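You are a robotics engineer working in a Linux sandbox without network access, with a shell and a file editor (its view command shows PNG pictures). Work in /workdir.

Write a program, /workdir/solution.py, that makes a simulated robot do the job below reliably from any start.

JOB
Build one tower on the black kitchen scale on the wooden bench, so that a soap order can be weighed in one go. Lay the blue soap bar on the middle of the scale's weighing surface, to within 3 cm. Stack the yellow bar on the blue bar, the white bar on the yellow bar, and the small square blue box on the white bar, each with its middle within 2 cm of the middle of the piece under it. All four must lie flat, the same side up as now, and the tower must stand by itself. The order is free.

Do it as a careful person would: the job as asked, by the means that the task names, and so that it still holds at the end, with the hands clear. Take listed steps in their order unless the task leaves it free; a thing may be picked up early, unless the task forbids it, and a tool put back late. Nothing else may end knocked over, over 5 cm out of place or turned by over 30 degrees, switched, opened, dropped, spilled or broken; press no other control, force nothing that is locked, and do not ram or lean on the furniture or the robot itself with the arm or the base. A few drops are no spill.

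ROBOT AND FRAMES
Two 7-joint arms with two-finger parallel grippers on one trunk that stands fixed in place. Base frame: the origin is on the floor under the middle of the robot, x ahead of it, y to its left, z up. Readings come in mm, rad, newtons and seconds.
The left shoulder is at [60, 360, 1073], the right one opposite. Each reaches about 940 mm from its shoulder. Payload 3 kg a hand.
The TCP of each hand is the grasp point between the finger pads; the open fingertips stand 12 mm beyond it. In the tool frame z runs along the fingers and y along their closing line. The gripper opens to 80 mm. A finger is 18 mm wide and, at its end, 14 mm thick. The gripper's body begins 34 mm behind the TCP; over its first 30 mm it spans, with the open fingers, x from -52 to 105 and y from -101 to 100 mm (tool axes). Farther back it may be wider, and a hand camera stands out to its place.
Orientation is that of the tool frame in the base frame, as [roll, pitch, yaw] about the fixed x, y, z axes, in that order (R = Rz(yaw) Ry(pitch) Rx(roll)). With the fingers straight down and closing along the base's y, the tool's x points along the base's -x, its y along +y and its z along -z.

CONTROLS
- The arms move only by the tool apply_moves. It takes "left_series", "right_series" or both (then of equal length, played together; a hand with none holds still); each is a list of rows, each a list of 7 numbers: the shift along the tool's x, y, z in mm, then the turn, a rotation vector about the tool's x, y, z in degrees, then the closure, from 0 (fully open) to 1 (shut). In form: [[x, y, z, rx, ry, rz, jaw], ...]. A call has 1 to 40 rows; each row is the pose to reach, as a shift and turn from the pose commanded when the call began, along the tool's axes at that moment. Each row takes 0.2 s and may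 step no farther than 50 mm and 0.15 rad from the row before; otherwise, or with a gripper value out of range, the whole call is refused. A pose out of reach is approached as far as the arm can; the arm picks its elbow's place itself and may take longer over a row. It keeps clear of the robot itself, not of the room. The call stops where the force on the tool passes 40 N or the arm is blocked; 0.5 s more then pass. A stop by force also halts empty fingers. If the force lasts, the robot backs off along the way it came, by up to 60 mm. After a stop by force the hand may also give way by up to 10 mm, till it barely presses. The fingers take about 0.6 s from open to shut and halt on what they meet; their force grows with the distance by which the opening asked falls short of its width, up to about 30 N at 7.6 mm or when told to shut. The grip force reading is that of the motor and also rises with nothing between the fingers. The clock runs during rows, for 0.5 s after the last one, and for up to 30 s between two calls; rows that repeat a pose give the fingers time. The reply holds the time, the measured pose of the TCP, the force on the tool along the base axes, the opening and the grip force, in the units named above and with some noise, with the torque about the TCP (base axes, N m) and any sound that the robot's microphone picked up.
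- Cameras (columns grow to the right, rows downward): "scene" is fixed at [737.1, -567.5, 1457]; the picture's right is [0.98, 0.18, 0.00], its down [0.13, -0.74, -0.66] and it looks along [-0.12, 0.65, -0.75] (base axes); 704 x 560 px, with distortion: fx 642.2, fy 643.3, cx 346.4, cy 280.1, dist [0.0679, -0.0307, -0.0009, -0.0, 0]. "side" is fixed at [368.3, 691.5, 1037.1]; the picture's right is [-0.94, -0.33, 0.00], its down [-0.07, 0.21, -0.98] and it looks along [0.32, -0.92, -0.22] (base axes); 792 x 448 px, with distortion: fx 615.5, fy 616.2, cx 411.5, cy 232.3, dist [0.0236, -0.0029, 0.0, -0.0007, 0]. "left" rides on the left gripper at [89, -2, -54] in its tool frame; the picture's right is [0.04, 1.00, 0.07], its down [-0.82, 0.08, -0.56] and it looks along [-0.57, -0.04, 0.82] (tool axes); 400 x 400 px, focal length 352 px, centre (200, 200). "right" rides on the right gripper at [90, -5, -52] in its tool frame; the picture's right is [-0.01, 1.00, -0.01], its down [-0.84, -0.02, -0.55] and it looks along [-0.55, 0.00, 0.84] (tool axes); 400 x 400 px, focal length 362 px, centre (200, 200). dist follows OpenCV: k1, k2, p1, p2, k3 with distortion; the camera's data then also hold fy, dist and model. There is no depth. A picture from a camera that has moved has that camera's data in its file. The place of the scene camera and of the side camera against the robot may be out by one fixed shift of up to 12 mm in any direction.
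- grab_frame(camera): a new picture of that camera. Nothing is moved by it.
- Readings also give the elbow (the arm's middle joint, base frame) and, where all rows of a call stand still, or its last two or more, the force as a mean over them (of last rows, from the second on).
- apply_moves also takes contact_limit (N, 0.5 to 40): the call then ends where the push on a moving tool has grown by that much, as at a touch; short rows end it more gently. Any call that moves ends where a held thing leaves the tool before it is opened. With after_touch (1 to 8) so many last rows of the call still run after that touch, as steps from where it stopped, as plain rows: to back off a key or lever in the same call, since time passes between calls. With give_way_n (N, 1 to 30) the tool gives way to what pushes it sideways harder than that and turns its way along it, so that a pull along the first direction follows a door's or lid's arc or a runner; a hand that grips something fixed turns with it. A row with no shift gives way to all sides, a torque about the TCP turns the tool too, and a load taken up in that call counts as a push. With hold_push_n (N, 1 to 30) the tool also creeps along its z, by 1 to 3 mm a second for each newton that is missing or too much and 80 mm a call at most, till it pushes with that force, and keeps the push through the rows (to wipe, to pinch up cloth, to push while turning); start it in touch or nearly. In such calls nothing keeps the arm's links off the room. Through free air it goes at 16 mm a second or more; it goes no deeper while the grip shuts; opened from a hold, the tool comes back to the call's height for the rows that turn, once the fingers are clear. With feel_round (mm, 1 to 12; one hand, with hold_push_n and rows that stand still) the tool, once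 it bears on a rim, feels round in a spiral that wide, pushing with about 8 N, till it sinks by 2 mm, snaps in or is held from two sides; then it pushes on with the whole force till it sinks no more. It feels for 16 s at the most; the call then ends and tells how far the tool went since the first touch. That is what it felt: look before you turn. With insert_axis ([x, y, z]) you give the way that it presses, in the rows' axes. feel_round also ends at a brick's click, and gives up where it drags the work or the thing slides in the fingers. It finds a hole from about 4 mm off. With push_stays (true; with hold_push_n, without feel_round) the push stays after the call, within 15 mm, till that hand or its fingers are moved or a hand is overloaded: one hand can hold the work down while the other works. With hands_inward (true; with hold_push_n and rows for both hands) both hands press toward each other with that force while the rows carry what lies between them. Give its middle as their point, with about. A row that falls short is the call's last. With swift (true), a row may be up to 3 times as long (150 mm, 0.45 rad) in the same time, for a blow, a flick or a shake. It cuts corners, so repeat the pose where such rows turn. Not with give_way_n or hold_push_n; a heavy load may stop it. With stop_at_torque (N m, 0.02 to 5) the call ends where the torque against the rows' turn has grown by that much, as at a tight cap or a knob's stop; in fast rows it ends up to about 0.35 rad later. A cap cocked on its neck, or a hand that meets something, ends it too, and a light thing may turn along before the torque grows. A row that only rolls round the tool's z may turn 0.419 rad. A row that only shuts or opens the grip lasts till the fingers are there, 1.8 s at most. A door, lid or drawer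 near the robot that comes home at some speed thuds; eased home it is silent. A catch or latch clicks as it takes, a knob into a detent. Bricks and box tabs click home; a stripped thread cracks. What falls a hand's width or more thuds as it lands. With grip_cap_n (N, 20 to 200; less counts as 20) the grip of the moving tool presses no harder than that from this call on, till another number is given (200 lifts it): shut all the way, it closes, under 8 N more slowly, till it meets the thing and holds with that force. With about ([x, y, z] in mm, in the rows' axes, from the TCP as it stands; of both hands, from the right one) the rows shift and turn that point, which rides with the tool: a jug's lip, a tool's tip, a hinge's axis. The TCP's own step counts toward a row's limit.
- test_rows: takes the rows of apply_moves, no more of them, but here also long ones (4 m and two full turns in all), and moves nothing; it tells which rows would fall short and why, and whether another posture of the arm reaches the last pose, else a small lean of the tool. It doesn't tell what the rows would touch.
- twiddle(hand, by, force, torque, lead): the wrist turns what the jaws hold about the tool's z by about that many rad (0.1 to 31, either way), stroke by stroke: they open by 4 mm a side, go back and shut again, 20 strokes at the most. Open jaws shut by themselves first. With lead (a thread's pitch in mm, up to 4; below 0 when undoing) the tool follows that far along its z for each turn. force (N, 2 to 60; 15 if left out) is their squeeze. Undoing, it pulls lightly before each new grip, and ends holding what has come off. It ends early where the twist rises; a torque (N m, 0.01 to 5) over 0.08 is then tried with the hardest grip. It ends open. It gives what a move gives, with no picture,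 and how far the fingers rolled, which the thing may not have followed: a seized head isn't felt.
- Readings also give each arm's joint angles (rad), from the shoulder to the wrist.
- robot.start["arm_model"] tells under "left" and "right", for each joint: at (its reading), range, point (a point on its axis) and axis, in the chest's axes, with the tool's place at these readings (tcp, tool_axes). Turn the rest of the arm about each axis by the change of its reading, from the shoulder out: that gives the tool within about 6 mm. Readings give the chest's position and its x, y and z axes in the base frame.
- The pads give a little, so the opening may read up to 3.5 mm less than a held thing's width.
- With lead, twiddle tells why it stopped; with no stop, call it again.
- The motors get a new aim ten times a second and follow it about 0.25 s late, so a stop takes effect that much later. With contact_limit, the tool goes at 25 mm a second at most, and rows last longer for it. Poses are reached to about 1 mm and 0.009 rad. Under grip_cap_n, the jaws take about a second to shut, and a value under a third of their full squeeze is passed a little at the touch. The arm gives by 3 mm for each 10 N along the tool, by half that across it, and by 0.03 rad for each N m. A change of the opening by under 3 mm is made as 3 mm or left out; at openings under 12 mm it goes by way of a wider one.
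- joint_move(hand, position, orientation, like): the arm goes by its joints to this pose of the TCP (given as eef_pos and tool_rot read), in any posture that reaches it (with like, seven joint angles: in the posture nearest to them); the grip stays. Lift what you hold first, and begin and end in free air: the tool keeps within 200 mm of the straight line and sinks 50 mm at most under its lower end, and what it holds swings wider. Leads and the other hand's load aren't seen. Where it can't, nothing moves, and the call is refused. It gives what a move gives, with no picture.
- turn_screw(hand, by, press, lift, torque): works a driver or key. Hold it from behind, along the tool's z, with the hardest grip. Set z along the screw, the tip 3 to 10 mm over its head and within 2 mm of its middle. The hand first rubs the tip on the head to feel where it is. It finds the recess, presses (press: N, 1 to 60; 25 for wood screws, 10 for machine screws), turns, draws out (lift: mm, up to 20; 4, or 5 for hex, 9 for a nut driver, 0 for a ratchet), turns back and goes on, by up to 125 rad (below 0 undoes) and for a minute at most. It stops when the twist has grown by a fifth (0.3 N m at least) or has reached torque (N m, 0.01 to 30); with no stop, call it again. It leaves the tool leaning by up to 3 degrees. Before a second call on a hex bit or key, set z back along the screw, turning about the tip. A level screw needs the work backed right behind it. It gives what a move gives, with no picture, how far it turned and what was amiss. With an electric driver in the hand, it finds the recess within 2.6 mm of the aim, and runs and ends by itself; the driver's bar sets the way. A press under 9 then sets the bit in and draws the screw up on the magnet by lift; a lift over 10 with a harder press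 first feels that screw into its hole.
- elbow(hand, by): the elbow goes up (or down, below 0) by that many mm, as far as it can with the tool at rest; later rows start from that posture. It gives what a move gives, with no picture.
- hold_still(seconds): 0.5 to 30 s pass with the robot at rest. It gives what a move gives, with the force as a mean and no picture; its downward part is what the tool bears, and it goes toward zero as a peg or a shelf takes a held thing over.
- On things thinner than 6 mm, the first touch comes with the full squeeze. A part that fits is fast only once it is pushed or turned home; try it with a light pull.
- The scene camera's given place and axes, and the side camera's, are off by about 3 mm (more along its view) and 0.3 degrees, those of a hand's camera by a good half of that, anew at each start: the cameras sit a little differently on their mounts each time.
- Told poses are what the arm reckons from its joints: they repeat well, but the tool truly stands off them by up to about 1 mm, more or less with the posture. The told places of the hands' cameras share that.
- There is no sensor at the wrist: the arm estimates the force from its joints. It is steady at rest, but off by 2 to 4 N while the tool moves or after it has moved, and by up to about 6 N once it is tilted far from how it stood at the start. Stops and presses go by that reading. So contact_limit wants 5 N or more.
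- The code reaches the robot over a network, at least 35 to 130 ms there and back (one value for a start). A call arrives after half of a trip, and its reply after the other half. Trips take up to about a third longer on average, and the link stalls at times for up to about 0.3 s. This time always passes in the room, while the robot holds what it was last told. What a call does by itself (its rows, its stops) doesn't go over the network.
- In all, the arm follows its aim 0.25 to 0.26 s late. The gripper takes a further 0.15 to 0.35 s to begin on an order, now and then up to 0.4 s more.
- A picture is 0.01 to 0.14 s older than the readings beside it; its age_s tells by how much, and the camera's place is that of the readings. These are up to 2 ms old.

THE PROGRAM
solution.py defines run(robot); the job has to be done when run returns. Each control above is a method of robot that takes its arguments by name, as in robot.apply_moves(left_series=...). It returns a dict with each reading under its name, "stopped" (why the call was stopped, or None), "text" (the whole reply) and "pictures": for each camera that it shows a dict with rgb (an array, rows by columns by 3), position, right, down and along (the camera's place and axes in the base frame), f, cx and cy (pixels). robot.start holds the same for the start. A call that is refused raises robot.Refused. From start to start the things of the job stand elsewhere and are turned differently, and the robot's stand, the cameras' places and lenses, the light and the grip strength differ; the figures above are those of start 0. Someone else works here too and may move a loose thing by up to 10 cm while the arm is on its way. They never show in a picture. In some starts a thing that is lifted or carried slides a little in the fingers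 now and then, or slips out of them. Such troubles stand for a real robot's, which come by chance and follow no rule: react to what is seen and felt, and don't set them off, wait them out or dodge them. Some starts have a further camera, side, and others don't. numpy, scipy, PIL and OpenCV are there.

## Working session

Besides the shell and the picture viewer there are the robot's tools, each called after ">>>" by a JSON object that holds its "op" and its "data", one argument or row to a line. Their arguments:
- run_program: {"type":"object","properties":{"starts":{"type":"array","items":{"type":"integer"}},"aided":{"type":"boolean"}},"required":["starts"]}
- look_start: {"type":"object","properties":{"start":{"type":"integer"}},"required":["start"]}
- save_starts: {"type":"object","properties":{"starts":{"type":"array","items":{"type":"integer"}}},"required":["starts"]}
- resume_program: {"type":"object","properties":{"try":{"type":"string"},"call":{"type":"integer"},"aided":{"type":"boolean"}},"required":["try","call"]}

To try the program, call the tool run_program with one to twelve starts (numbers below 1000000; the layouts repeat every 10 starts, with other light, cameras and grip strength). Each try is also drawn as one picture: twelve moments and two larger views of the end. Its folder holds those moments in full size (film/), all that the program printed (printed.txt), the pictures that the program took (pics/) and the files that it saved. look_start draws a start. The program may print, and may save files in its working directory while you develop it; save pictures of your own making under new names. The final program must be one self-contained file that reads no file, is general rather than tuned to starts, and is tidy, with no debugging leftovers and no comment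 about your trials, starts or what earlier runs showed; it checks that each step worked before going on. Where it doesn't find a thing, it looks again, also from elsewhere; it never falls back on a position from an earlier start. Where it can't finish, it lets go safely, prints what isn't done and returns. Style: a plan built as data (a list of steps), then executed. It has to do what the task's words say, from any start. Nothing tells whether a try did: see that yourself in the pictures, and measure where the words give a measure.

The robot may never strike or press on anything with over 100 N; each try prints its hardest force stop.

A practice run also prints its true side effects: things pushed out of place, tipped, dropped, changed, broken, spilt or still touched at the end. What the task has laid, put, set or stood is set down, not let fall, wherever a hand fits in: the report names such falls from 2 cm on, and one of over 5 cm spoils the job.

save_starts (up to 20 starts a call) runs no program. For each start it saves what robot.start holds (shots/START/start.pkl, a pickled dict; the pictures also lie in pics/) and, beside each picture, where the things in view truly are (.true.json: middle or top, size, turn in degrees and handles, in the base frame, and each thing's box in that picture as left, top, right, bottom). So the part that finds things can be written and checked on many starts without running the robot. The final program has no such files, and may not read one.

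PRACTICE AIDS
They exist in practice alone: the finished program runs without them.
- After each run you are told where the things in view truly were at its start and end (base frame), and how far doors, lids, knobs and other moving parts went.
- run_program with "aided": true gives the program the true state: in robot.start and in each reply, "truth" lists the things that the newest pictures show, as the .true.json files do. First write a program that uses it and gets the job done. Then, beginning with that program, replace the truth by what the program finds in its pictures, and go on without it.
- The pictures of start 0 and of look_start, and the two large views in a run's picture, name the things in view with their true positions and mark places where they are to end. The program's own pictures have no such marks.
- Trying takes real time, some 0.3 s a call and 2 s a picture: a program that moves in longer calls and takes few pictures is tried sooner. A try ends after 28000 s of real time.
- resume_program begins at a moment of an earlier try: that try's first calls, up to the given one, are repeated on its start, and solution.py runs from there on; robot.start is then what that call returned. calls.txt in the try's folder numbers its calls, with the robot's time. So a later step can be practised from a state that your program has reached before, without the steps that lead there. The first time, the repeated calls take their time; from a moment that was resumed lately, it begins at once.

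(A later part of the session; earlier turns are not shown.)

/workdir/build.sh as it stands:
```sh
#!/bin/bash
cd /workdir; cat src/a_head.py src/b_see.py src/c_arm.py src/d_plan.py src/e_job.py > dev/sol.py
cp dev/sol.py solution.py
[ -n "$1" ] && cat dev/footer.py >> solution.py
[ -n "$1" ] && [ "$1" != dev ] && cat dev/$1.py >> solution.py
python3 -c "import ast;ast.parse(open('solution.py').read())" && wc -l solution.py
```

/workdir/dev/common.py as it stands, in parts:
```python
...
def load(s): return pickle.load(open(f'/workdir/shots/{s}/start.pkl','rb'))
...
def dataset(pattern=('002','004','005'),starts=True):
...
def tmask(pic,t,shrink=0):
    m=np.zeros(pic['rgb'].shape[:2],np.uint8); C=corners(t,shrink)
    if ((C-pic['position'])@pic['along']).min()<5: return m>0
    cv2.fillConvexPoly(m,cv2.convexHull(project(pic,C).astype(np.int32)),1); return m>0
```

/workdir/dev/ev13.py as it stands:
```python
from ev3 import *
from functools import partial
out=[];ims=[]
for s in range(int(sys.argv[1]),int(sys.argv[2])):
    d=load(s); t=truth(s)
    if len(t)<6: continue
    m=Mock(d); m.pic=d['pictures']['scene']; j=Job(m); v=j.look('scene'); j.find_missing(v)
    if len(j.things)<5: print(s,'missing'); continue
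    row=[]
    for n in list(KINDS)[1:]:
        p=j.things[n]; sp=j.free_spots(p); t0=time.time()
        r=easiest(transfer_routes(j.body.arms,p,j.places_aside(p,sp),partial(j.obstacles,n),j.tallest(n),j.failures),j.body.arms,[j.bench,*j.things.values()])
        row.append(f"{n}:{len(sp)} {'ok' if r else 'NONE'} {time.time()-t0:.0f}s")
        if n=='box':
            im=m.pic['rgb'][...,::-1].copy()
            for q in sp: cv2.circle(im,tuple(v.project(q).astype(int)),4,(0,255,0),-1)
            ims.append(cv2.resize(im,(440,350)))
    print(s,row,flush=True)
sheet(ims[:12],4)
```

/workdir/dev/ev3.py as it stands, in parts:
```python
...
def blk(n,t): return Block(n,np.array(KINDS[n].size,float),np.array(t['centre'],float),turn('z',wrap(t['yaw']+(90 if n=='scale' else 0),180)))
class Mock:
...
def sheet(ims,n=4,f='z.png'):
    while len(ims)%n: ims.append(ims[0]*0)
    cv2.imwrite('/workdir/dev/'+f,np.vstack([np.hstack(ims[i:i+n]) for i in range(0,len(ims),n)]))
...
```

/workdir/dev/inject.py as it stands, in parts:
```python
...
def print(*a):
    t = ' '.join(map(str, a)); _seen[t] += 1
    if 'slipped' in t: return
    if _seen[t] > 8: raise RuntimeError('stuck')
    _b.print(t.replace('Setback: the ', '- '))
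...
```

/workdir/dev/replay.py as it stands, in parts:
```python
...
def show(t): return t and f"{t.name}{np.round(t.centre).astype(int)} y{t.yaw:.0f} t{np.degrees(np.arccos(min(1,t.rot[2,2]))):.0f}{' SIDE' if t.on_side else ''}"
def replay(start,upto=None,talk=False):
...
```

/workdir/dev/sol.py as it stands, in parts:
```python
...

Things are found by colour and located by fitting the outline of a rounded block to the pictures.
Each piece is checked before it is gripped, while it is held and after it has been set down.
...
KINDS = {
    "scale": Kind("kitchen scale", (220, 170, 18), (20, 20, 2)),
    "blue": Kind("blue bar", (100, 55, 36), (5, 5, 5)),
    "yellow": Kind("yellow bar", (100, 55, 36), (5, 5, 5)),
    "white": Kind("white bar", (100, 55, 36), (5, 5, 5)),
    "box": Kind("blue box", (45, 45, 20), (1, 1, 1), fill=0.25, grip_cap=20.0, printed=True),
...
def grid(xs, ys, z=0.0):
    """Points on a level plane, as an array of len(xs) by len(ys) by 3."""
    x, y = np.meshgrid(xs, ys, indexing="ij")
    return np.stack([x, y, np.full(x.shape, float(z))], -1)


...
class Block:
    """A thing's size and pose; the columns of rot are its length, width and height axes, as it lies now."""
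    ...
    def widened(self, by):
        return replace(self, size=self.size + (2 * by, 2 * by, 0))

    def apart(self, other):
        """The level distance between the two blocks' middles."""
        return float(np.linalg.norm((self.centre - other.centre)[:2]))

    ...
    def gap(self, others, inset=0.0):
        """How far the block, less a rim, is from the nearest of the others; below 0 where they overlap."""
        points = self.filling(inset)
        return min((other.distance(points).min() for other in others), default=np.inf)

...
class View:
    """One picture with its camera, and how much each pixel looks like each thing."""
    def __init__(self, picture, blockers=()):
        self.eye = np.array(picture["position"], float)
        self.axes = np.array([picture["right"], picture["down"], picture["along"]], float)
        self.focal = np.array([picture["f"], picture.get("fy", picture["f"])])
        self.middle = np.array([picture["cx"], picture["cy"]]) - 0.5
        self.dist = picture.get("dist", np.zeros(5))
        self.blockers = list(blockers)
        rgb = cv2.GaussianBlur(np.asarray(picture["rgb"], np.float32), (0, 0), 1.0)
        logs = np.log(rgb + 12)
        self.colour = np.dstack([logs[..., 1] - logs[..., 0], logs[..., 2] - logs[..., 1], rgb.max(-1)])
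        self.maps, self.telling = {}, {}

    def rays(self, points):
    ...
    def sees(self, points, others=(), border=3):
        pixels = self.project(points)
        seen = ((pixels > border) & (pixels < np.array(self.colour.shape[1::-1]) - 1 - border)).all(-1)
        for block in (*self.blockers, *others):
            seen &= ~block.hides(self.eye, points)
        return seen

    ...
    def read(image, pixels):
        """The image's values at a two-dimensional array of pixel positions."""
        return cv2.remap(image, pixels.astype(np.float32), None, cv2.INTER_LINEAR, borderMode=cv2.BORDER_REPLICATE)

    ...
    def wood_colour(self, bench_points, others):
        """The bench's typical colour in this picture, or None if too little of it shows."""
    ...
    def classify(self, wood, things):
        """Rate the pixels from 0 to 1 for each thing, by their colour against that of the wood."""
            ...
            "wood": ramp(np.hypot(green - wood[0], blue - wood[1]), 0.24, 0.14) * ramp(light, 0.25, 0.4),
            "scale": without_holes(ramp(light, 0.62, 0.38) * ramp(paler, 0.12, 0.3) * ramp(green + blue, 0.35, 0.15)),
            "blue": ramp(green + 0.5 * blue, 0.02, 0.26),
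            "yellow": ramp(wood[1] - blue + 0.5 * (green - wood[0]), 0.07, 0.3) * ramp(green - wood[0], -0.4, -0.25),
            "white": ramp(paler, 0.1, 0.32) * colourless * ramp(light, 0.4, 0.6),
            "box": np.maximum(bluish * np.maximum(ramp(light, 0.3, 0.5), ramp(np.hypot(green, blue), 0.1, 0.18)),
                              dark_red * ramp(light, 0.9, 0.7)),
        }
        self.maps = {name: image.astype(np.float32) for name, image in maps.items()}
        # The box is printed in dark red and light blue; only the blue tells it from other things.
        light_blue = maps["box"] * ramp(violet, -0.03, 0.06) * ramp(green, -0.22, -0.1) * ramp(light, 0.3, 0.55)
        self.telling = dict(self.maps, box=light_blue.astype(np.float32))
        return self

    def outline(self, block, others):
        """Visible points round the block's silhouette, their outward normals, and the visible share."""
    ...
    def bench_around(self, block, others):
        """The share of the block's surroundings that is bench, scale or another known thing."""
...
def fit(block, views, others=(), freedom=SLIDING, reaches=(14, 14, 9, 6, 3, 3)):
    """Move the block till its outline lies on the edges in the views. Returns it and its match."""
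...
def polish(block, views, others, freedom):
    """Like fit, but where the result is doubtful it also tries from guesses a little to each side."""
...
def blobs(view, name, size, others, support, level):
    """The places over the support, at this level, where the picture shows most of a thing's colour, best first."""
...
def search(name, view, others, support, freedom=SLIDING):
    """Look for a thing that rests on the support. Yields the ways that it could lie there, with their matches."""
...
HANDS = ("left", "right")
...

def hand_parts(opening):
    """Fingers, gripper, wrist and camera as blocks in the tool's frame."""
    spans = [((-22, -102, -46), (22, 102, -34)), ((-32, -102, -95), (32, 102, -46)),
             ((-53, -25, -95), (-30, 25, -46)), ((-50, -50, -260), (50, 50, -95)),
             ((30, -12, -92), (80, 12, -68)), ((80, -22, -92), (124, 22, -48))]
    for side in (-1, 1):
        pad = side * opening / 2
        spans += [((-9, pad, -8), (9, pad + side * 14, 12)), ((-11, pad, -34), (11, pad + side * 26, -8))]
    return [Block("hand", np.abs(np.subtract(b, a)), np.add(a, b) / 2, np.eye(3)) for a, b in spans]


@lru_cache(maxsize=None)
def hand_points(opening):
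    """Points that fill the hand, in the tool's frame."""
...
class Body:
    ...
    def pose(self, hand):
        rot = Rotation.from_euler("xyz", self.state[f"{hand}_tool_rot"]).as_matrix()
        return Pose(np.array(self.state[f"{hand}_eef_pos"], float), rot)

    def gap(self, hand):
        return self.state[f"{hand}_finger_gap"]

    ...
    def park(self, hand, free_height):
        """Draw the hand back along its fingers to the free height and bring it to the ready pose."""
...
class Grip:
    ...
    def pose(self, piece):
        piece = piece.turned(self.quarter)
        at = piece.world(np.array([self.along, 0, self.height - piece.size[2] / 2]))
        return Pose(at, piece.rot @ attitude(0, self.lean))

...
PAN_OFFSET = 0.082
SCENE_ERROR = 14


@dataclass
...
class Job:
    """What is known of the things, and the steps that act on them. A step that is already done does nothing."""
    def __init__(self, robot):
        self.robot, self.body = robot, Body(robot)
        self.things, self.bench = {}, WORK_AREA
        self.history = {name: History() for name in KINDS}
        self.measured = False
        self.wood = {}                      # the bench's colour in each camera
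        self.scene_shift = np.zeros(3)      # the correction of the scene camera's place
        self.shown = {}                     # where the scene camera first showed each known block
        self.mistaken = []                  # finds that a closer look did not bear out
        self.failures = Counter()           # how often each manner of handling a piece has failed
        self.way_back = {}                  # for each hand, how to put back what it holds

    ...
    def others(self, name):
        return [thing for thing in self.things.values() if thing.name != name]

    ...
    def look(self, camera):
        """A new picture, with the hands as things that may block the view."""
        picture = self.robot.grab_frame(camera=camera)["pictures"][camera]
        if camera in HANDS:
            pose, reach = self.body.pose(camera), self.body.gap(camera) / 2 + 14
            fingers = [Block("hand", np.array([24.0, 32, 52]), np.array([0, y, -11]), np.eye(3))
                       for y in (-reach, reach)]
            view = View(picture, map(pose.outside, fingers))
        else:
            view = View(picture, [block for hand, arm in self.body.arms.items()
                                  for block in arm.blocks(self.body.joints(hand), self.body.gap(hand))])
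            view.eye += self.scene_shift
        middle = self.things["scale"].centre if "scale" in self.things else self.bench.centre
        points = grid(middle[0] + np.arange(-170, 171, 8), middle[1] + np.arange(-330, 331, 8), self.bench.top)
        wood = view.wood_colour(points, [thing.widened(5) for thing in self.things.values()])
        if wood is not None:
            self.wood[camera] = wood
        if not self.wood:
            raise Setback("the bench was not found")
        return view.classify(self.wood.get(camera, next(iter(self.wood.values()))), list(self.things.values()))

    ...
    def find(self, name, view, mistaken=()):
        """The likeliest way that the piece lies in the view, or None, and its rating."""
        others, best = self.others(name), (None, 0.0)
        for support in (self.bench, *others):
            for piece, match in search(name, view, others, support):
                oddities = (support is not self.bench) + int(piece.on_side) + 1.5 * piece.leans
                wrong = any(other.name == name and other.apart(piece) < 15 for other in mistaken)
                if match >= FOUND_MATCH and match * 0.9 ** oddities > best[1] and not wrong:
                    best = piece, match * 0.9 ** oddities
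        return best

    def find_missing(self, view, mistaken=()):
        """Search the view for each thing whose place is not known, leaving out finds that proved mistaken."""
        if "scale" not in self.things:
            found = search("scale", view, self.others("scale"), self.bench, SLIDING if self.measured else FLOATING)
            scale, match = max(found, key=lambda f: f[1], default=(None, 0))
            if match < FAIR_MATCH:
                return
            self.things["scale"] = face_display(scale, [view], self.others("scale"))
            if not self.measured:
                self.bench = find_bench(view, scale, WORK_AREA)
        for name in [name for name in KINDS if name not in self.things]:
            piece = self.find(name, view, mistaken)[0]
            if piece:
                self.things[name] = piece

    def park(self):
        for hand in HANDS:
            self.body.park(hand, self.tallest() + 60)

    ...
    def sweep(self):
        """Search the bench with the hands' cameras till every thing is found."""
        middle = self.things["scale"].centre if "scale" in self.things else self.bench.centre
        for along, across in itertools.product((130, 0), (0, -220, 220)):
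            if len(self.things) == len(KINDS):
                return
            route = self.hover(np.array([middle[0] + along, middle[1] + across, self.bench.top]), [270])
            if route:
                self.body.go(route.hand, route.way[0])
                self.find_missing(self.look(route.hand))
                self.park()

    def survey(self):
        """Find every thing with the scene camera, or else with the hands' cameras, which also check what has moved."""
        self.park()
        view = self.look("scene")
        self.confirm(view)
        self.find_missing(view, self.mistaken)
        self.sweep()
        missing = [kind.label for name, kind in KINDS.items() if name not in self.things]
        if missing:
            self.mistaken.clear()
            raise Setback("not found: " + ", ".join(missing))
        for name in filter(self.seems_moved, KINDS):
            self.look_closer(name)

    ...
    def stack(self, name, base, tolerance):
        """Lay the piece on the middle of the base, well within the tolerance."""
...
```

>>> {"op": "run_program", "data": {
  "starts": [918273],
  "aided": true
}}

```text
start 918273: the program ran to its end; ended at 291 s after 164 calls; force stops 1, the hardest at 40 N; side effects: none; picture: runs/029_start918273/film.png
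truly, at the start (base frame, mm): laundry soap bar middle [654.0, -164.0, 769.0], turned -176.0 degrees; kitchen scale pan top [810.0, 8.0, 769.0], turned -86.0 degrees; laundry soap bar middle [660.0, 177.0, 769.0], turned -176.0 degrees; laundry soap bar middle [864.0, -151.0, 769.0], turned -146.0 degrees; laundry blue box middle [582.0, 329.0, 761.0], turned 123.0 degrees; kitchen scale tare button middle [711.0, -55.0, 770.0], slid to -0.0 (shut 0.0, open 2.0); kitchen scale middle [792.0, 6.0, 760.0], turned -86.0 degrees
truly, at the end (base frame, mm): laundry soap bar middle [812.0, 8.0, 787.0], turned -176.0 degrees; kitchen scale pan top [810.0, 8.0, 769.0], turned -86.0 degrees; laundry soap bar middle [812.0, 7.0, 823.0], turned -176.0 degrees; laundry soap bar middle [811.0, 7.0, 859.0], turned -176.0 degrees; laundry blue box middle [811.0, 5.0, 887.0], turned 94.0 degrees
truly, parts that move: kitchen scale tare button slides from 0 (shut) to 2 (open) mm: -0 at the start, -0 to -0 on the way, -0 at the end; laundry light switch turns from -8 (shut) to 8 (open) degrees: 8 at the start, 8 to 8 on the way, 8 at the end
Setback: the grip on the blue box failed.
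The blue bar lies 0 mm from its place on the kitchen scale.
The yellow bar lies 1 mm from its place on the blue bar.
The white bar lies 1 mm from its place on the yellow bar.
The blue box lies 1 mm from its place on the white bar.
cpu 17 calls 165
```

```bash
cd /workdir && ./build.sh; cd dev; python3 replay.py 029_start918273 70 | cut -c1-200
```

```text
1418 solution.py
5   find blue blue[ 662 -161  771] y4 t0 0.98
5   find yellow yellow[670 180 771] y3 t0 0.97
5   find white white[ 873 -150  771] y34 t0 1.0
5   find box None 0.0
8   find box None 0.0
13   find box None 0.0
18   find box None 0.0
23   find box None 0.0
28   find box box[ 642 -174  811] y94 t0 SIDE 0.51
44   find blue blue[ 651 -162  769] y4 t0 0.96
44   find yellow yellow[658 180 769] y3 t0 0.95
44   find white white[ 862 -152  769] y34 t0 1.0
44   find box None 0.0
47   find box None 0.0
52   find box box[ 700 -182  809] y9 t0 SIDE 0.51
59   find box box[ 648 -166  809] y94 t0 SIDE 0.47
61   find box box[ 652 -166  797] y3 t0 0.62
Setback: the grip on the blue box failed.
69   find box box[582 333 761] y33 t0 0.74
end 70 
scale[793   7 760] y4 t0 [219.9  169.31  18.  ]
blue[ 651 -162  769] y4 t0 [100.  55.  36.]
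yellow[658 180 769] y3 t0 [100.  55.  36.]
white[ 862 -152  769] y34 t0 [100.  55.  36.]
box[582 333 761] y33 t0 [45. 45. 20.]
```

```bash
cd /workdir/dev && cat > ev15.py <<'E'
from ev3 import *
R=[]
for d in dataset():
    if not all(n in d['W'] for n in KINDS): continue
    v=View(d['pic']); B={n:blk(n,d['W'][n]) for n in KINDS}; sc=B['scale']
    pts=grid(sc.centre[0]+np.arange(-170,171,8),sc.centre[1]+np.arange(-330,331,8),sc.foot)
    w=v.wood_colour(pts,[b.widened(5) for b in B.values()])
    if w is None or d['cam']=='side': continue
    v.classify(w,list(B.values())); row=[]
    for n in('box','blue'):
        m=tmask(d['pic'],d['W'][n])&(v.telling['box']>0.5)
        if n=='box': m&=~cv2.dilate(tmask(d['pic'],d['W']['blue']).astype(np.uint8),np.ones((15,15))).astype(bool)
        row+=list(np.percentile(v.colour[m][:,0],[15,50,85]))+[np.median(v.colour[m][:,1])] if m.sum()>100 else [np.nan]*4
    R.append(row+list(w[:2]))
R=np.array(R); np.save('R.npy',R)
print(len(R),(~np.isnan(R)).sum(0)); print(np.nanpercentile(R,[0,1,5,50,95,99,100],axis=0))
print('bar-box',np.nanpercentile(R[:,5]-R[:,1],[0,1,5,50,95,100]), np.nanpercentile(R[:,5]-R[:,2],[0,1,5,50,95,100]))
print('bar spread',np.nanpercentile(R[:,5]-R[:,4],[0,1,5,50,95,99,100]))
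print('rel',np.nanpercentile(R[:,[1,2,4,5]]-R[:,8:9],[0,1,5,50,95,99,100],axis=0))
print('g-b',np.nanpercentile(np.c_[R[:,1]-R[:,3],R[:,5]-R[:,7]],[0,1,5,50,95,99,100],axis=0))
E
timeout 570 python3 ev15.py
```

```text
783 [412 412 412 412 339 339 339 339 783 783]
[[-0.15 -0.12 -0.09 -0.01 -0.1  -0.08 -0.06  0.01 -0.56 -1.07]
 [-0.12 -0.06 -0.02  0.03 -0.07 -0.01  0.02  0.04 -0.53 -0.88]
 [-0.1  -0.04  0.    0.09 -0.03  0.07  0.09  0.09 -0.5  -0.81]
 [-0.04  0.06  0.12  0.19  0.15  0.31  0.39  0.27 -0.37 -0.52]
 [ 0.07  0.16  0.23  0.3   0.38  0.5   0.54  0.47 -0.24 -0.36]
 [ 0.1   0.19  0.25  0.4   0.42  0.57  0.6   0.55 -0.22 -0.31]
 [ 0.12  0.21  0.26  0.45  0.46  0.64  0.67  0.6  -0.19 -0.26]]
bar-box [-0.05 -0.05 -0.04  0.29  0.5   0.59] [-0.11 -0.08 -0.06  0.22  0.45  0.54]
bar spread [0.01 0.01 0.02 0.13 0.26 0.31 0.37]
rel [[0.23 0.29 0.21 0.27]
 [0.27 0.3  0.29 0.34]
 [0.29 0.35 0.33 0.42]
 [0.42 0.48 0.5  0.67]
 [0.56 0.62 0.79 0.9 ]
 [0.6  0.68 0.87 0.98]
 [0.68 0.72 0.94 1.05]]
g-b [[-0.37 -0.24]
 [-0.29 -0.17]
 [-0.25 -0.08]
 [-0.13  0.03]
 [-0.02  0.09]
 [ 0.01  0.09]
 [ 0.02  0.1 ]]
```

```bash
cd /workdir && python3 - <<'E'
p='src/e_job.py'; s=open(p).read()
s=s.replace('''SCENE_ERROR = 14
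''','''SCENE_ERROR = 14
SURE_FROM_AFAR, SURE_FROM_NEAR = 0.6, 0.72
''')
s=s.replace('''        self.mistaken = []                  # finds''','''        self.guesses = {}                   # doubtful finds and their ratings
        self.mistaken = []                  # finds''')
s=s.replace('''    def find_missing(self, view, mistaken=()):
        """Search the view for each thing whose place is not known, leaving out finds that proved mistaken."""''','''    def find_missing(self, view, sure, mistaken=()):
        """Search the view for each thing whose place is not known; a find rated less than sure is only a guess."""''')
s=s.replace('''            piece = self.find(name, view, mistaken)[0]
            if piece:
                self.things[name] = piece
''','''            piece, rating = self.find(name, view, mistaken)
            if rating >= sure:
                self.things[name] = piece
            elif piece:
                self.guesses[piece] = rating
''')
s=s.replace('''        """The likeliest way that the piece lies in the view, or None, and its rating."""''','''        """The likeliest way that the piece lies in the view, or None, and its rating; mistaken finds are left out."""''')
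s=s.replace('''        """Search the bench with the hands' cameras till every thing is found."""''','''        """Search the bench with the hands' cameras till every thing is found; failing that, take the best guesses."""''')
s=s.replace('''                self.find_missing(self.look(route.hand))
                self.park()
''','''                self.find_missing(self.look(route.hand), SURE_FROM_NEAR)
                self.park()
        for guess in sorted(self.guesses, key=self.guesses.get, reverse=True):
            self.things.setdefault(guess.name, guess)
''')
s=s.replace('''        self.find_missing(view, self.mistaken)
''','''        self.guesses.clear()
        self.find_missing(view, SURE_FROM_AFAR, self.mistaken)
''')
open(p,'w').write(s)
E
./build.sh dev; awk 'length>120' dev/sol.py; cd dev; sed -i 's/j.find_missing(v)/j.find_missing(v,0.55)/' ev3.py ev13.py ev14.py
cat > ev16.py <<'E'
# ratings of true finds and of phantoms (true piece masked out)
from ev3 import *
import collections
T=collections.defaultdict(list);P=collections.defaultdict(list)
D=[d for d in dataset() if all(n in d['W'] for n in KINDS) and d['cam']!='side']
D=D[int(sys.argv[1])::5]; t0=time.time()
for d in D:
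    if time.time()-t0>500: break
    m=Mock(load(0)); m.pic=d['pic']; j=Job(m); j.body.state=d['state']; c='scene' if d['cam']=='scene' else 'hand'
    B={n:blk(n,d['W'][n]) for n in KINDS}; sc=B['scale']
    j.things=dict(B); j.bench=Block('bench',np.array([520.,900,20]),np.array([sc.centre[0]-45,sc.centre[1],sc.foot-10]),np.eye(3))
    try: v=j.look(d['cam'])
    except Setback: continue
    if c=='scene':
        s2,mt=fit(sc,[v],j.others('scale'),reaches=(30,25,18,12,6,3)); v.eye+=sc.centre-s2.centre
    for n in('box',):
        f,r=j.find(n,v)
        if f and f.apart(B[n])<25: T[c].append(r)
        v.blockers.append(replace(B[n],size=B[n].size+30)); f,r=j.find(n,v); P[c].append(r)
for c in P: print(c,'true',len(T[c]),np.percentile(T[c],[0,5,10,25,50]),'phantom',len(P[c]),np.sort(P[c])[-6:])
E
python3 ev16.py 0 > a.txt 2>&1 & python3 ev16.py 2 > b.txt 2>&1; wait; cat a.txt b.txt
```

```text
1445 solution.py
scene true 35 [0.67 0.76 0.78 0.82 0.89] phantom 47 [0.52 0.54 0.56 0.62 0.63 0.66]
hand true 33 [0.5  0.58 0.68 0.83 0.97] phantom 109 [0.56 0.56 0.56 0.56 0.65 0.66]
hand true 37 [0.49 0.75 0.79 0.89 0.98] phantom 113 [0.57 0.58 0.59 0.62 0.63 0.63]
scene true 33 [0.61 0.76 0.78 0.81 0.86] phantom 41 [0.51 0.52 0.58 0.6  0.63 0.65]
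```

>>> {"op": "run_program", "data": {
  "starts": [918273],
  "aided": true
}}

```text
start 918273: the program ran to its end; ended at 329 s after 177 calls; force stops 0; side effects: none; picture: runs/030_start918273/film.png
truly, at the start (base frame, mm): laundry soap bar middle [654.0, -164.0, 769.0], turned -176.0 degrees; kitchen scale pan top [810.0, 8.0, 769.0], turned -86.0 degrees; laundry soap bar middle [660.0, 177.0, 769.0], turned -176.0 degrees; laundry soap bar middle [864.0, -151.0, 769.0], turned -146.0 degrees; laundry blue box middle [582.0, 329.0, 761.0], turned 123.0 degrees; kitchen scale tare button middle [711.0, -55.0, 770.0], slid to -0.0 (shut 0.0, open 2.0); kitchen scale middle [792.0, 6.0, 760.0], turned -86.0 degrees
truly, at the end (base frame, mm): laundry soap bar middle [811.0, 8.0, 787.0], turned -176.0 degrees; kitchen scale pan top [810.0, 8.0, 769.0], turned -86.0 degrees; laundry soap bar middle [810.0, 7.0, 823.0], turned -176.0 degrees; laundry soap bar middle [808.0, 7.0, 859.0], turned -176.0 degrees; laundry blue box middle [809.0, 6.0, 887.0], turned 94.0 degrees
truly, parts that move: kitchen scale tare button slides from 0 (shut) to 2 (open) mm: -0 at the start, -0 to -0 on the way, -0 at the end; laundry light switch turns from -8 (shut) to 8 (open) degrees: 8 at the start, 8 to 8 on the way, 8 at the end
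Setback: the blue box is not where it was expected.
The blue bar lies 1 mm from its place on the kitchen scale.
The yellow bar lies 1 mm from its place on the blue bar.
The white bar lies 1 mm from its place on the yellow bar.
The blue box lies 0 mm from its place on the white bar.
cpu 17 calls 178
```

```bash
cd /workdir/dev; python3 replay.py 030_start918273 | cut -c1-200
```

```text
5   find blue blue[ 662 -161  771] y4 t0 0.98
5   find yellow yellow[670 180 771] y3 t0 0.97
5   find white white[ 873 -150  771] y34 t0 1.0
5   find box None 0.0
8   find box None 0.0
13   find box None 0.0
18   find box None 0.0
23   find box None 0.0
28   find box box[ 643 -173  811] y94 t0 SIDE 0.51
33   find box box[581 328 763] y33 t0 0.81
49   find blue blue[ 651 -162  769] y3 t0 0.95
49   find yellow yellow[658 180 769] y3 t0 0.98
49   find white white[ 862 -152  769] y34 t0 1.0
49   find box None 0.0
52   find box None 0.0
57   find box box[ 681 -183  809] y6 t0 SIDE 0.46
62   find box None 0.0
67   find box None 0.0
72   find box box[ 640 -174  809] y94 t0 SIDE 0.5
77   find box None 0.0
84   find box None 0.0
84 locate box[ 640 -174  809] y94 t0 SIDE -> None [(654, -164, 769, 0), (660, 177, 769, 0), (864, -151, 769, 0), (582, 329, 761, 0)]
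Setback: the blue box is not where it was expected.
87   find box box[582 332 761] y33 t0 0.78
The blue bar lies 1 mm from its place on the kitchen scale.
The yellow bar lies 1 mm from its place on the blue bar.
The white bar lies 1 mm from its place on the yellow bar.
The blue box lies 0 mm from its place on the white bar.
scale[793   7 760] y4 t0 [219.97 169.37  18.  ]
blue[810   8 787] y4 t0 [100.79  55.22  36.  ]
yellow[809   7 823] y4 t0 [99.9 54.6 36. ]
white[808   7 859] y4 t0 [100.7   55.52  36.  ]
box[808   7 887] y4 t0 [42.61 45.11 20.  ]
```

```bash
cd /workdir/dev && cat > q.py <<'E'
from replay import *
V={}; look=sol.Job.look
def lk(self,c):
    v=look(self,c); V[self.robot.i]=(v,dict(self.things),self.bench); return v
sol.Job.look=lk
j,r=replay('030_start918273',88); ims=[]
box=j.things['box']; oth=j.others('box')
for i in (49,87,33,77):
    v,th,b=V[i]; pic=list(r.L[i][2]['pictures'].values())[0]
    print(i,[np.round(p[:2]).astype(int).tolist() for p in sol.blobs(v,'box',box.size,oth,b,b.top+10)],v.outline(box,oth)[2],sol.polish(box,[v],oth,sol.SLIDING)[1],v.bench_around(box,oth))
    print('   ',[(show(p),round(m,2)) for p,m in sol.search('box',v,oth,b) if m>0.2])
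    im=pic['rgb'][...,::-1].copy(); m=cv2.cvtColor((v.telling['box']*255).astype(np.uint8),cv2.COLOR_GRAY2BGR)
    ims.append(np.vstack([cv2.resize(a,(400,350)) for a in(im,m)]))
cv2.imwrite('z.png',np.hstack(ims))
E
python3 q.py | cut -c1-330
```

```text
Setback: the blue box is not where it was expected.
end 88 
49 [[577, 330], [754, 412], [950, 423], [690, 410], [513, 199], [885, 432], [483, 250], [466, 414]] 1.0 0.6166666666666667 0.5024901628494263
    [('box[583 331 761] y37 t0', 0.49), ('box[590 320 773] y16 t0 SIDE', 0.38)]
87 [[573, 333]] 1.0 0.975 0.5034816265106201
    [('box[582 332 761] y33 t0', 0.78), ('box[590 314 773] y-1 t0 SIDE', 0.56)]
33 [[573, 326]] 0.9916666666666667 0.8083333333333333 0.9967252612113953
    [('box[581 328 763] y33 t0', 0.81), ('box[591 329 775] y30 t0 SIDE', 0.69)]
77 [] 0.5166666666666667 0.9090909090909091 1.0
    []
```

View /workdir/dev/z.png

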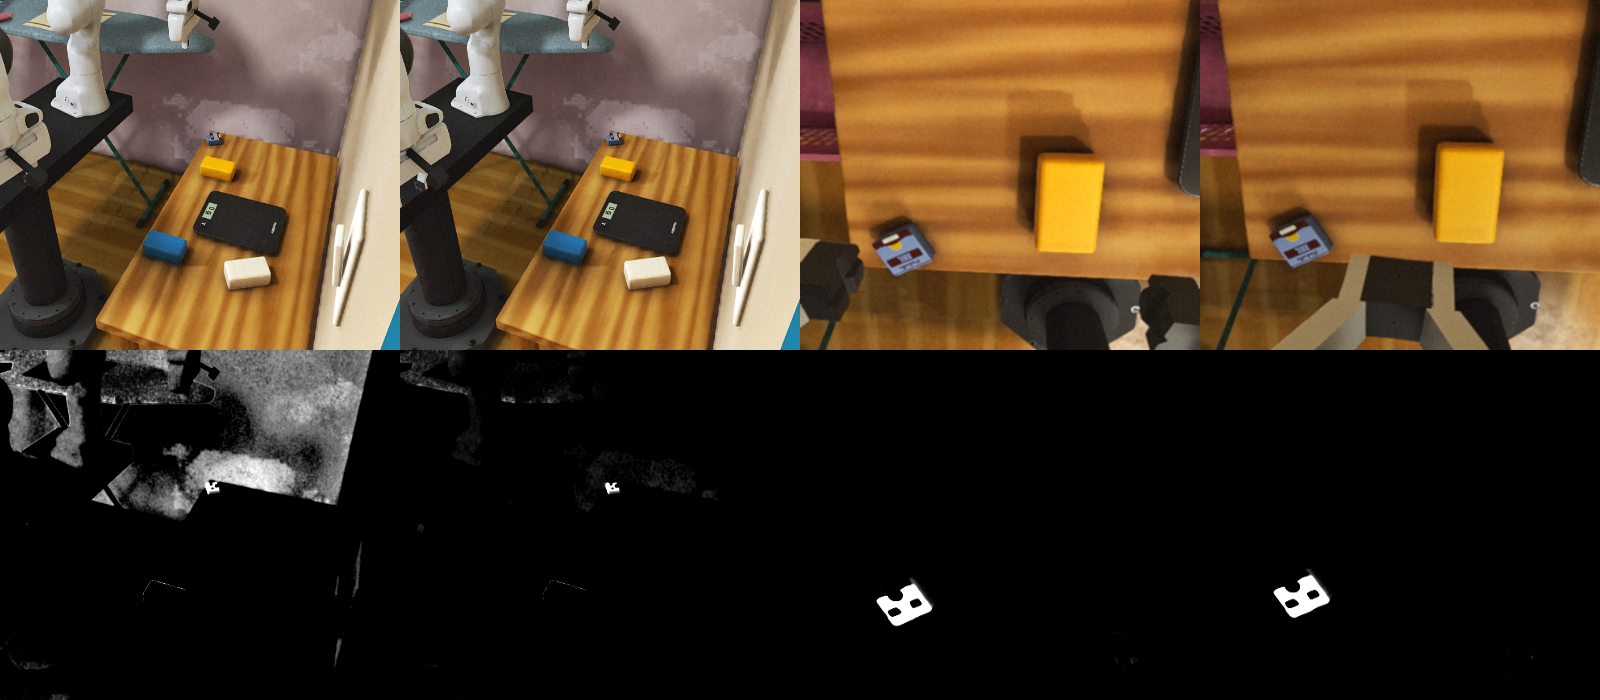

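```bash
cd /workdir && python3 - <<'E'
p='src/e_job.py'; s=open(p).read()
s=s.replace("SURE_FROM_AFAR, SURE_FROM_NEAR = 0.6, 0.72","SURE_RATING = 0.7")
s=s.replace('''    def find_missing(self, view, sure, mistaken=()):
        """Search the view for each thing whose place is not known; a find rated less than sure is only a guess."""''','''    def find_missing(self, view, mistaken=()):
        """Search the view for each thing whose place is not known; a doubtful find is only kept as a guess."""''')
s=s.replace('''            if rating >= sure:
                self.things[name] = piece
''','''            if rating >= SURE_RATING:
                self.things[name] = piece
                view.classify(view.wood, list(self.things.values()))
''')
s=s.replace("self.look(route.hand), SURE_FROM_NEAR)","self.look(route.hand))").replace("view, SURE_FROM_AFAR, self.mistaken","view, self.mistaken")
old=s[s.index("            pose, reach = self.body.pose(camera)"):s.index("        else:\n            view = View(picture, [block")]
s=s.replace(old,'''            fingers = [part.widened(2) for part in finger_parts(self.body.gap(camera))]
            view = View(picture, map(self.body.pose(camera).outside, fingers))
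''')
open(p,'w').write(s)
p='src/b_see.py'; s=open(p).read()
s=s.replace("        self.maps, self.telling = {}, {}\n","        self.wood, self.maps, self.telling = None, {}, {}\n")
s=s.replace("        self.maps = {name: image.astype(np.float32) for name, image in maps.items()}\n","        self.wood, self.maps = wood, {name: image.astype(np.float32) for name, image in maps.items()}\n")
open(p,'w').write(s)
p='src/c_arm.py'; s=open(p).read()
old=s[s.index("def hand_parts(opening):"):s.index("@lru_cache(maxsize=None)\ndef hand_points")]
s=s.replace(old,'''def between(corner, opposite):
    return Block("hand", np.abs(np.subtract(opposite, corner)), np.add(corner, opposite) / 2, np.eye(3))


def finger_parts(opening):
    """The fingers' tips and shafts as blocks in the tool's frame."""
    pad = opening / 2
    return [between((-half, side * pad, back), (half, side * (pad + thick), front))
            for side in (-1, 1) for half, thick, back, front in ((9, 14, -8, 12), (11, 26, -34, -8))]


def hand_parts(opening):
    """Fingers, gripper, wrist and camera as blocks in the tool's frame."""
    spans = [((-22, -102, -46), (22, 102, -34)), ((-32, -102, -95), (32, 102, -46)),
             ((-53, -25, -95), (-30, 25, -46)), ((-50, -50, -260), (50, 50, -95)),
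             ((30, -12, -92), (80, 12, -68)), ((80, -22, -92), (124, 22, -48))]
    return finger_parts(opening) + [between(*span) for span in spans]


''')
open(p,'w').write(s)
E
./build.sh dev; awk 'length>120' dev/sol.py; cd dev; cat > q.py <<'E'
from ev3 import *
ims=[];seen=set()
for p in ('030_start918273','027_start7108','027_start7133'):
    L=pickle.load(open(f'/workdir/runs/{p}/log.pkl','rb'))
    for n,k,r in L:
        if n!='grab_frame' or k['camera'] not in HANDS: continue
        h=k['camera']; g=round(r[h+'_finger_gap']/12)
        if (h,g) in seen: continue
        seen.add((h,g)); m=Mock(L[0][2]); m.pic=r['pictures'][h]; j=Job(m); j.body.state=r; j.wood['scene']=np.array([-.4,-.5,150]); v=j.look(h)
        px=np.stack(np.meshgrid(np.arange(400),np.arange(400)),-1); P=v.eye+np.dstack([(px-v.middle)/v.focal,np.ones((400,400))])@v.axes*300
        mk=(~v.sees(P,border=-5)).astype(np.uint8); im=m.pic['rgb'][...,::-1].copy(); cv2.drawContours(im,cv2.findContours(mk,0,1)[0],-1,(0,255,0),1)
        im=im[180:].copy(); cv2.putText(im,f"{h} {r[h+'_finger_gap']:.0f}",(3,12),0,.5,(0,255,0)); ims.append(im)
sheet(ims,4)
E
python3 q.py
```

```text
1452 solution.pyTraceback (most recent call last):
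  File "/workdir/dev/q.py", line 7, in <module>
    h=k['camera']; g=round(r[h+'_finger_gap']/12)
                           ~^^^^^^^^^^^^^^^^^
KeyError: 'left_finger_gap'
```

View /workdir/dev/z.png

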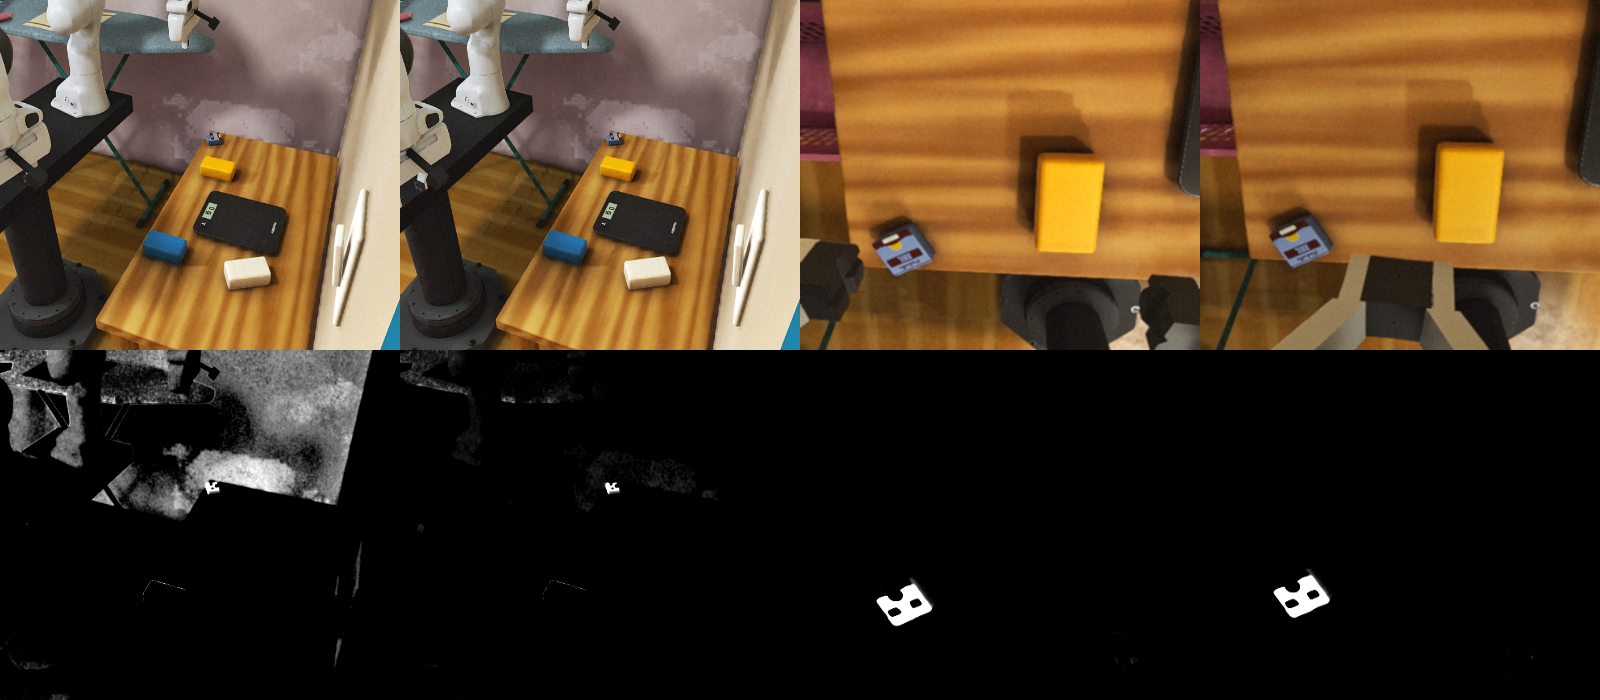

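```bash
cd /workdir/dev; python3 - <<'E'
s=open('q.py').read()
s=s.replace("        if n!='grab_frame' or","        if n!='grab_frame': st=r\n        r={**st,**r}\n        if n!='grab_frame' or")
open('q.py','w').write(s)
E
python3 q.py
```

```text
(no output)
```

View /workdir/dev/z.png

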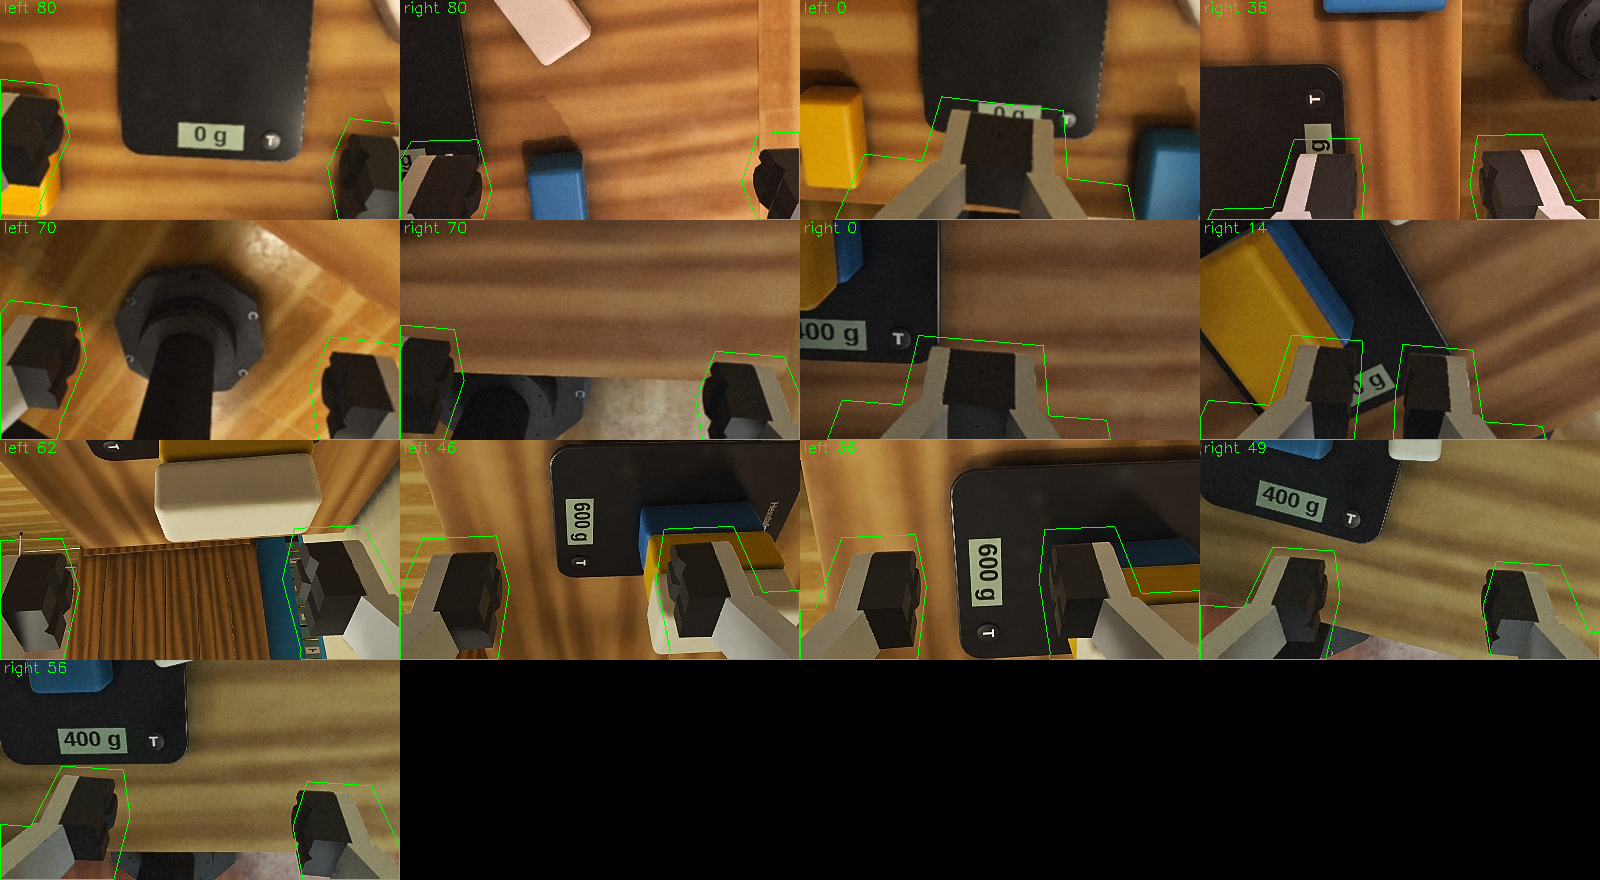

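```bash
cd /workdir/dev; sed -i 's/j.find_missing(v,0.55)/j.find_missing(v)/' ev3.py ev13.py ev14.py; timeout 575 python3 ev3.py; cd ..; ./build.sh; md5sum solution.py
```

```text
s1 [-1.21 22.47 -8.79] [  5.76   1.34   5.56 999.  ] -0.4538471759008189
s11 [-7.09 -1.33  3.42] [  1.65   4.84   2.47 999.  ] 0.36551657604348975
s23 [-11.43  -6.34   6.75] [999.     5.45   4.85   7.99] 0.5276857407694706
s24 [  1.78 -16.1  -14.07] [  2.69   7.07   5.13 999.  ] -0.050261126580466
s27 [  0.27 -10.99   8.88] [3.67 9.74 8.13 9.82] -0.03059377576573752
s28 [-1.63 -9.6  -9.28] [2.52 8.51 1.22 9.57] 0.9588660950097108
s33 [  4.15 -11.   -22.74] [  3.52   6.67   3.04 999.  ] 0.6609445520297754
s46 [-4.11 -0.48  5.04] [  3.28 999.     4.     3.95] -0.5564082506593309
s47 [-1.64 -2.44 -4.14] [ 3.93  3.54  5.1  18.26] 0.5521416565959214
s48 [-0.75 -6.24 -3.06] [  1.1    6.49   2.53 999.  ] 0.012382664156717738
s49 [-0.4  -4.54 12.05] [  5.58 999.     3.34 999.  ] 1.420615918620939
s51 [ 3.22 -4.26 -0.6 ] [  1.59   1.64   1.48 999.  ] -0.33406820384198
s58 [  0.08 -19.79 -13.04] [  3.46   6.19   5.46 999.  ] 0.06683810781171928
s66 [-6.55 -2.96 -3.57] [ 1.45  2.67  3.84 13.27] -0.7061572831537717
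s69 [ 8.86 11.32  4.3 ] [  2.08   1.47   1.41 999.  ] 0.10808582889578133
s72 [  4.54  -8.78 -15.94] [  5.24   7.97   3.28 999.  ] 0.636281939928665
s83 [-10.01 -10.84 -14.28] [ 1.96  8.25  3.19 10.62] 0.7354847929566972
s84 [ 3.38 -4.09 -2.47] [  0.32   3.89   3.2  999.  ] 0.2619363751960577
s85 [ 6.54 -3.18  0.04] [ 2.42  2.51  3.6  12.68] -0.3236962857283743
s88 [ 7.38  6.85 -3.14] [  2.88   2.59   3.07 999.  ] -0.4543828387471365
s90 [  2.06   6.39 -22.43] [3.51 3.62 4.34 7.37] 1.162766320198216
s92 [ -6.87 -16.4  -15.55] [ 3.81  7.73  2.48 10.36] 0.19081089566532228
s97 [-10.02  16.74 -18.76] [6.   2.52 9.4  4.39] 0.785131124810647
s98 [  3.27 -17.89 -26.7 ] [ 2.27  9.93  4.3  12.94] 1.0726372251932332
s104 [ -5.85 -19.75  -3.28] [ 1.47  6.83  2.51 13.54] 0.7143240041086756
s105 [-16.2  -17.38  21.36] [999.     7.64   7.05  10.1 ] 0.08155915866984742
s110 [  1.21  19.71 -23.33] [7.98 2.5  9.14 0.34] 0.49074087275616307
005_start14 [ 1.69 -9.78 -2.21] [ 1.79  6.99  4.45 14.08] 0.033249553649511654
005_start4 [ 20.99  -7.98 -24.2 ] [ 3.21  9.59  1.54 10.13] 0.21413495941609995
005_start8 [11.4  -7.82 23.44] [ 9.03  5.15 10.15  8.6 ] 0.19659638135547652
126 [[-17.24 -21.22 -26.7    0.32   0.23   0.14   0.24]
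 [ -0.58  -1.32  -3.43   2.89   2.62   3.45   3.17]
 [  5.78  11.94   6.05   5.94   6.91   6.87  16.17]
 [ 20.99  22.47  23.44 999.   999.    10.15 999.  ]] 509.9399435520172
1432 solution.py
a7953f681771dedaaaaeef636f289ae9  solution.py
```

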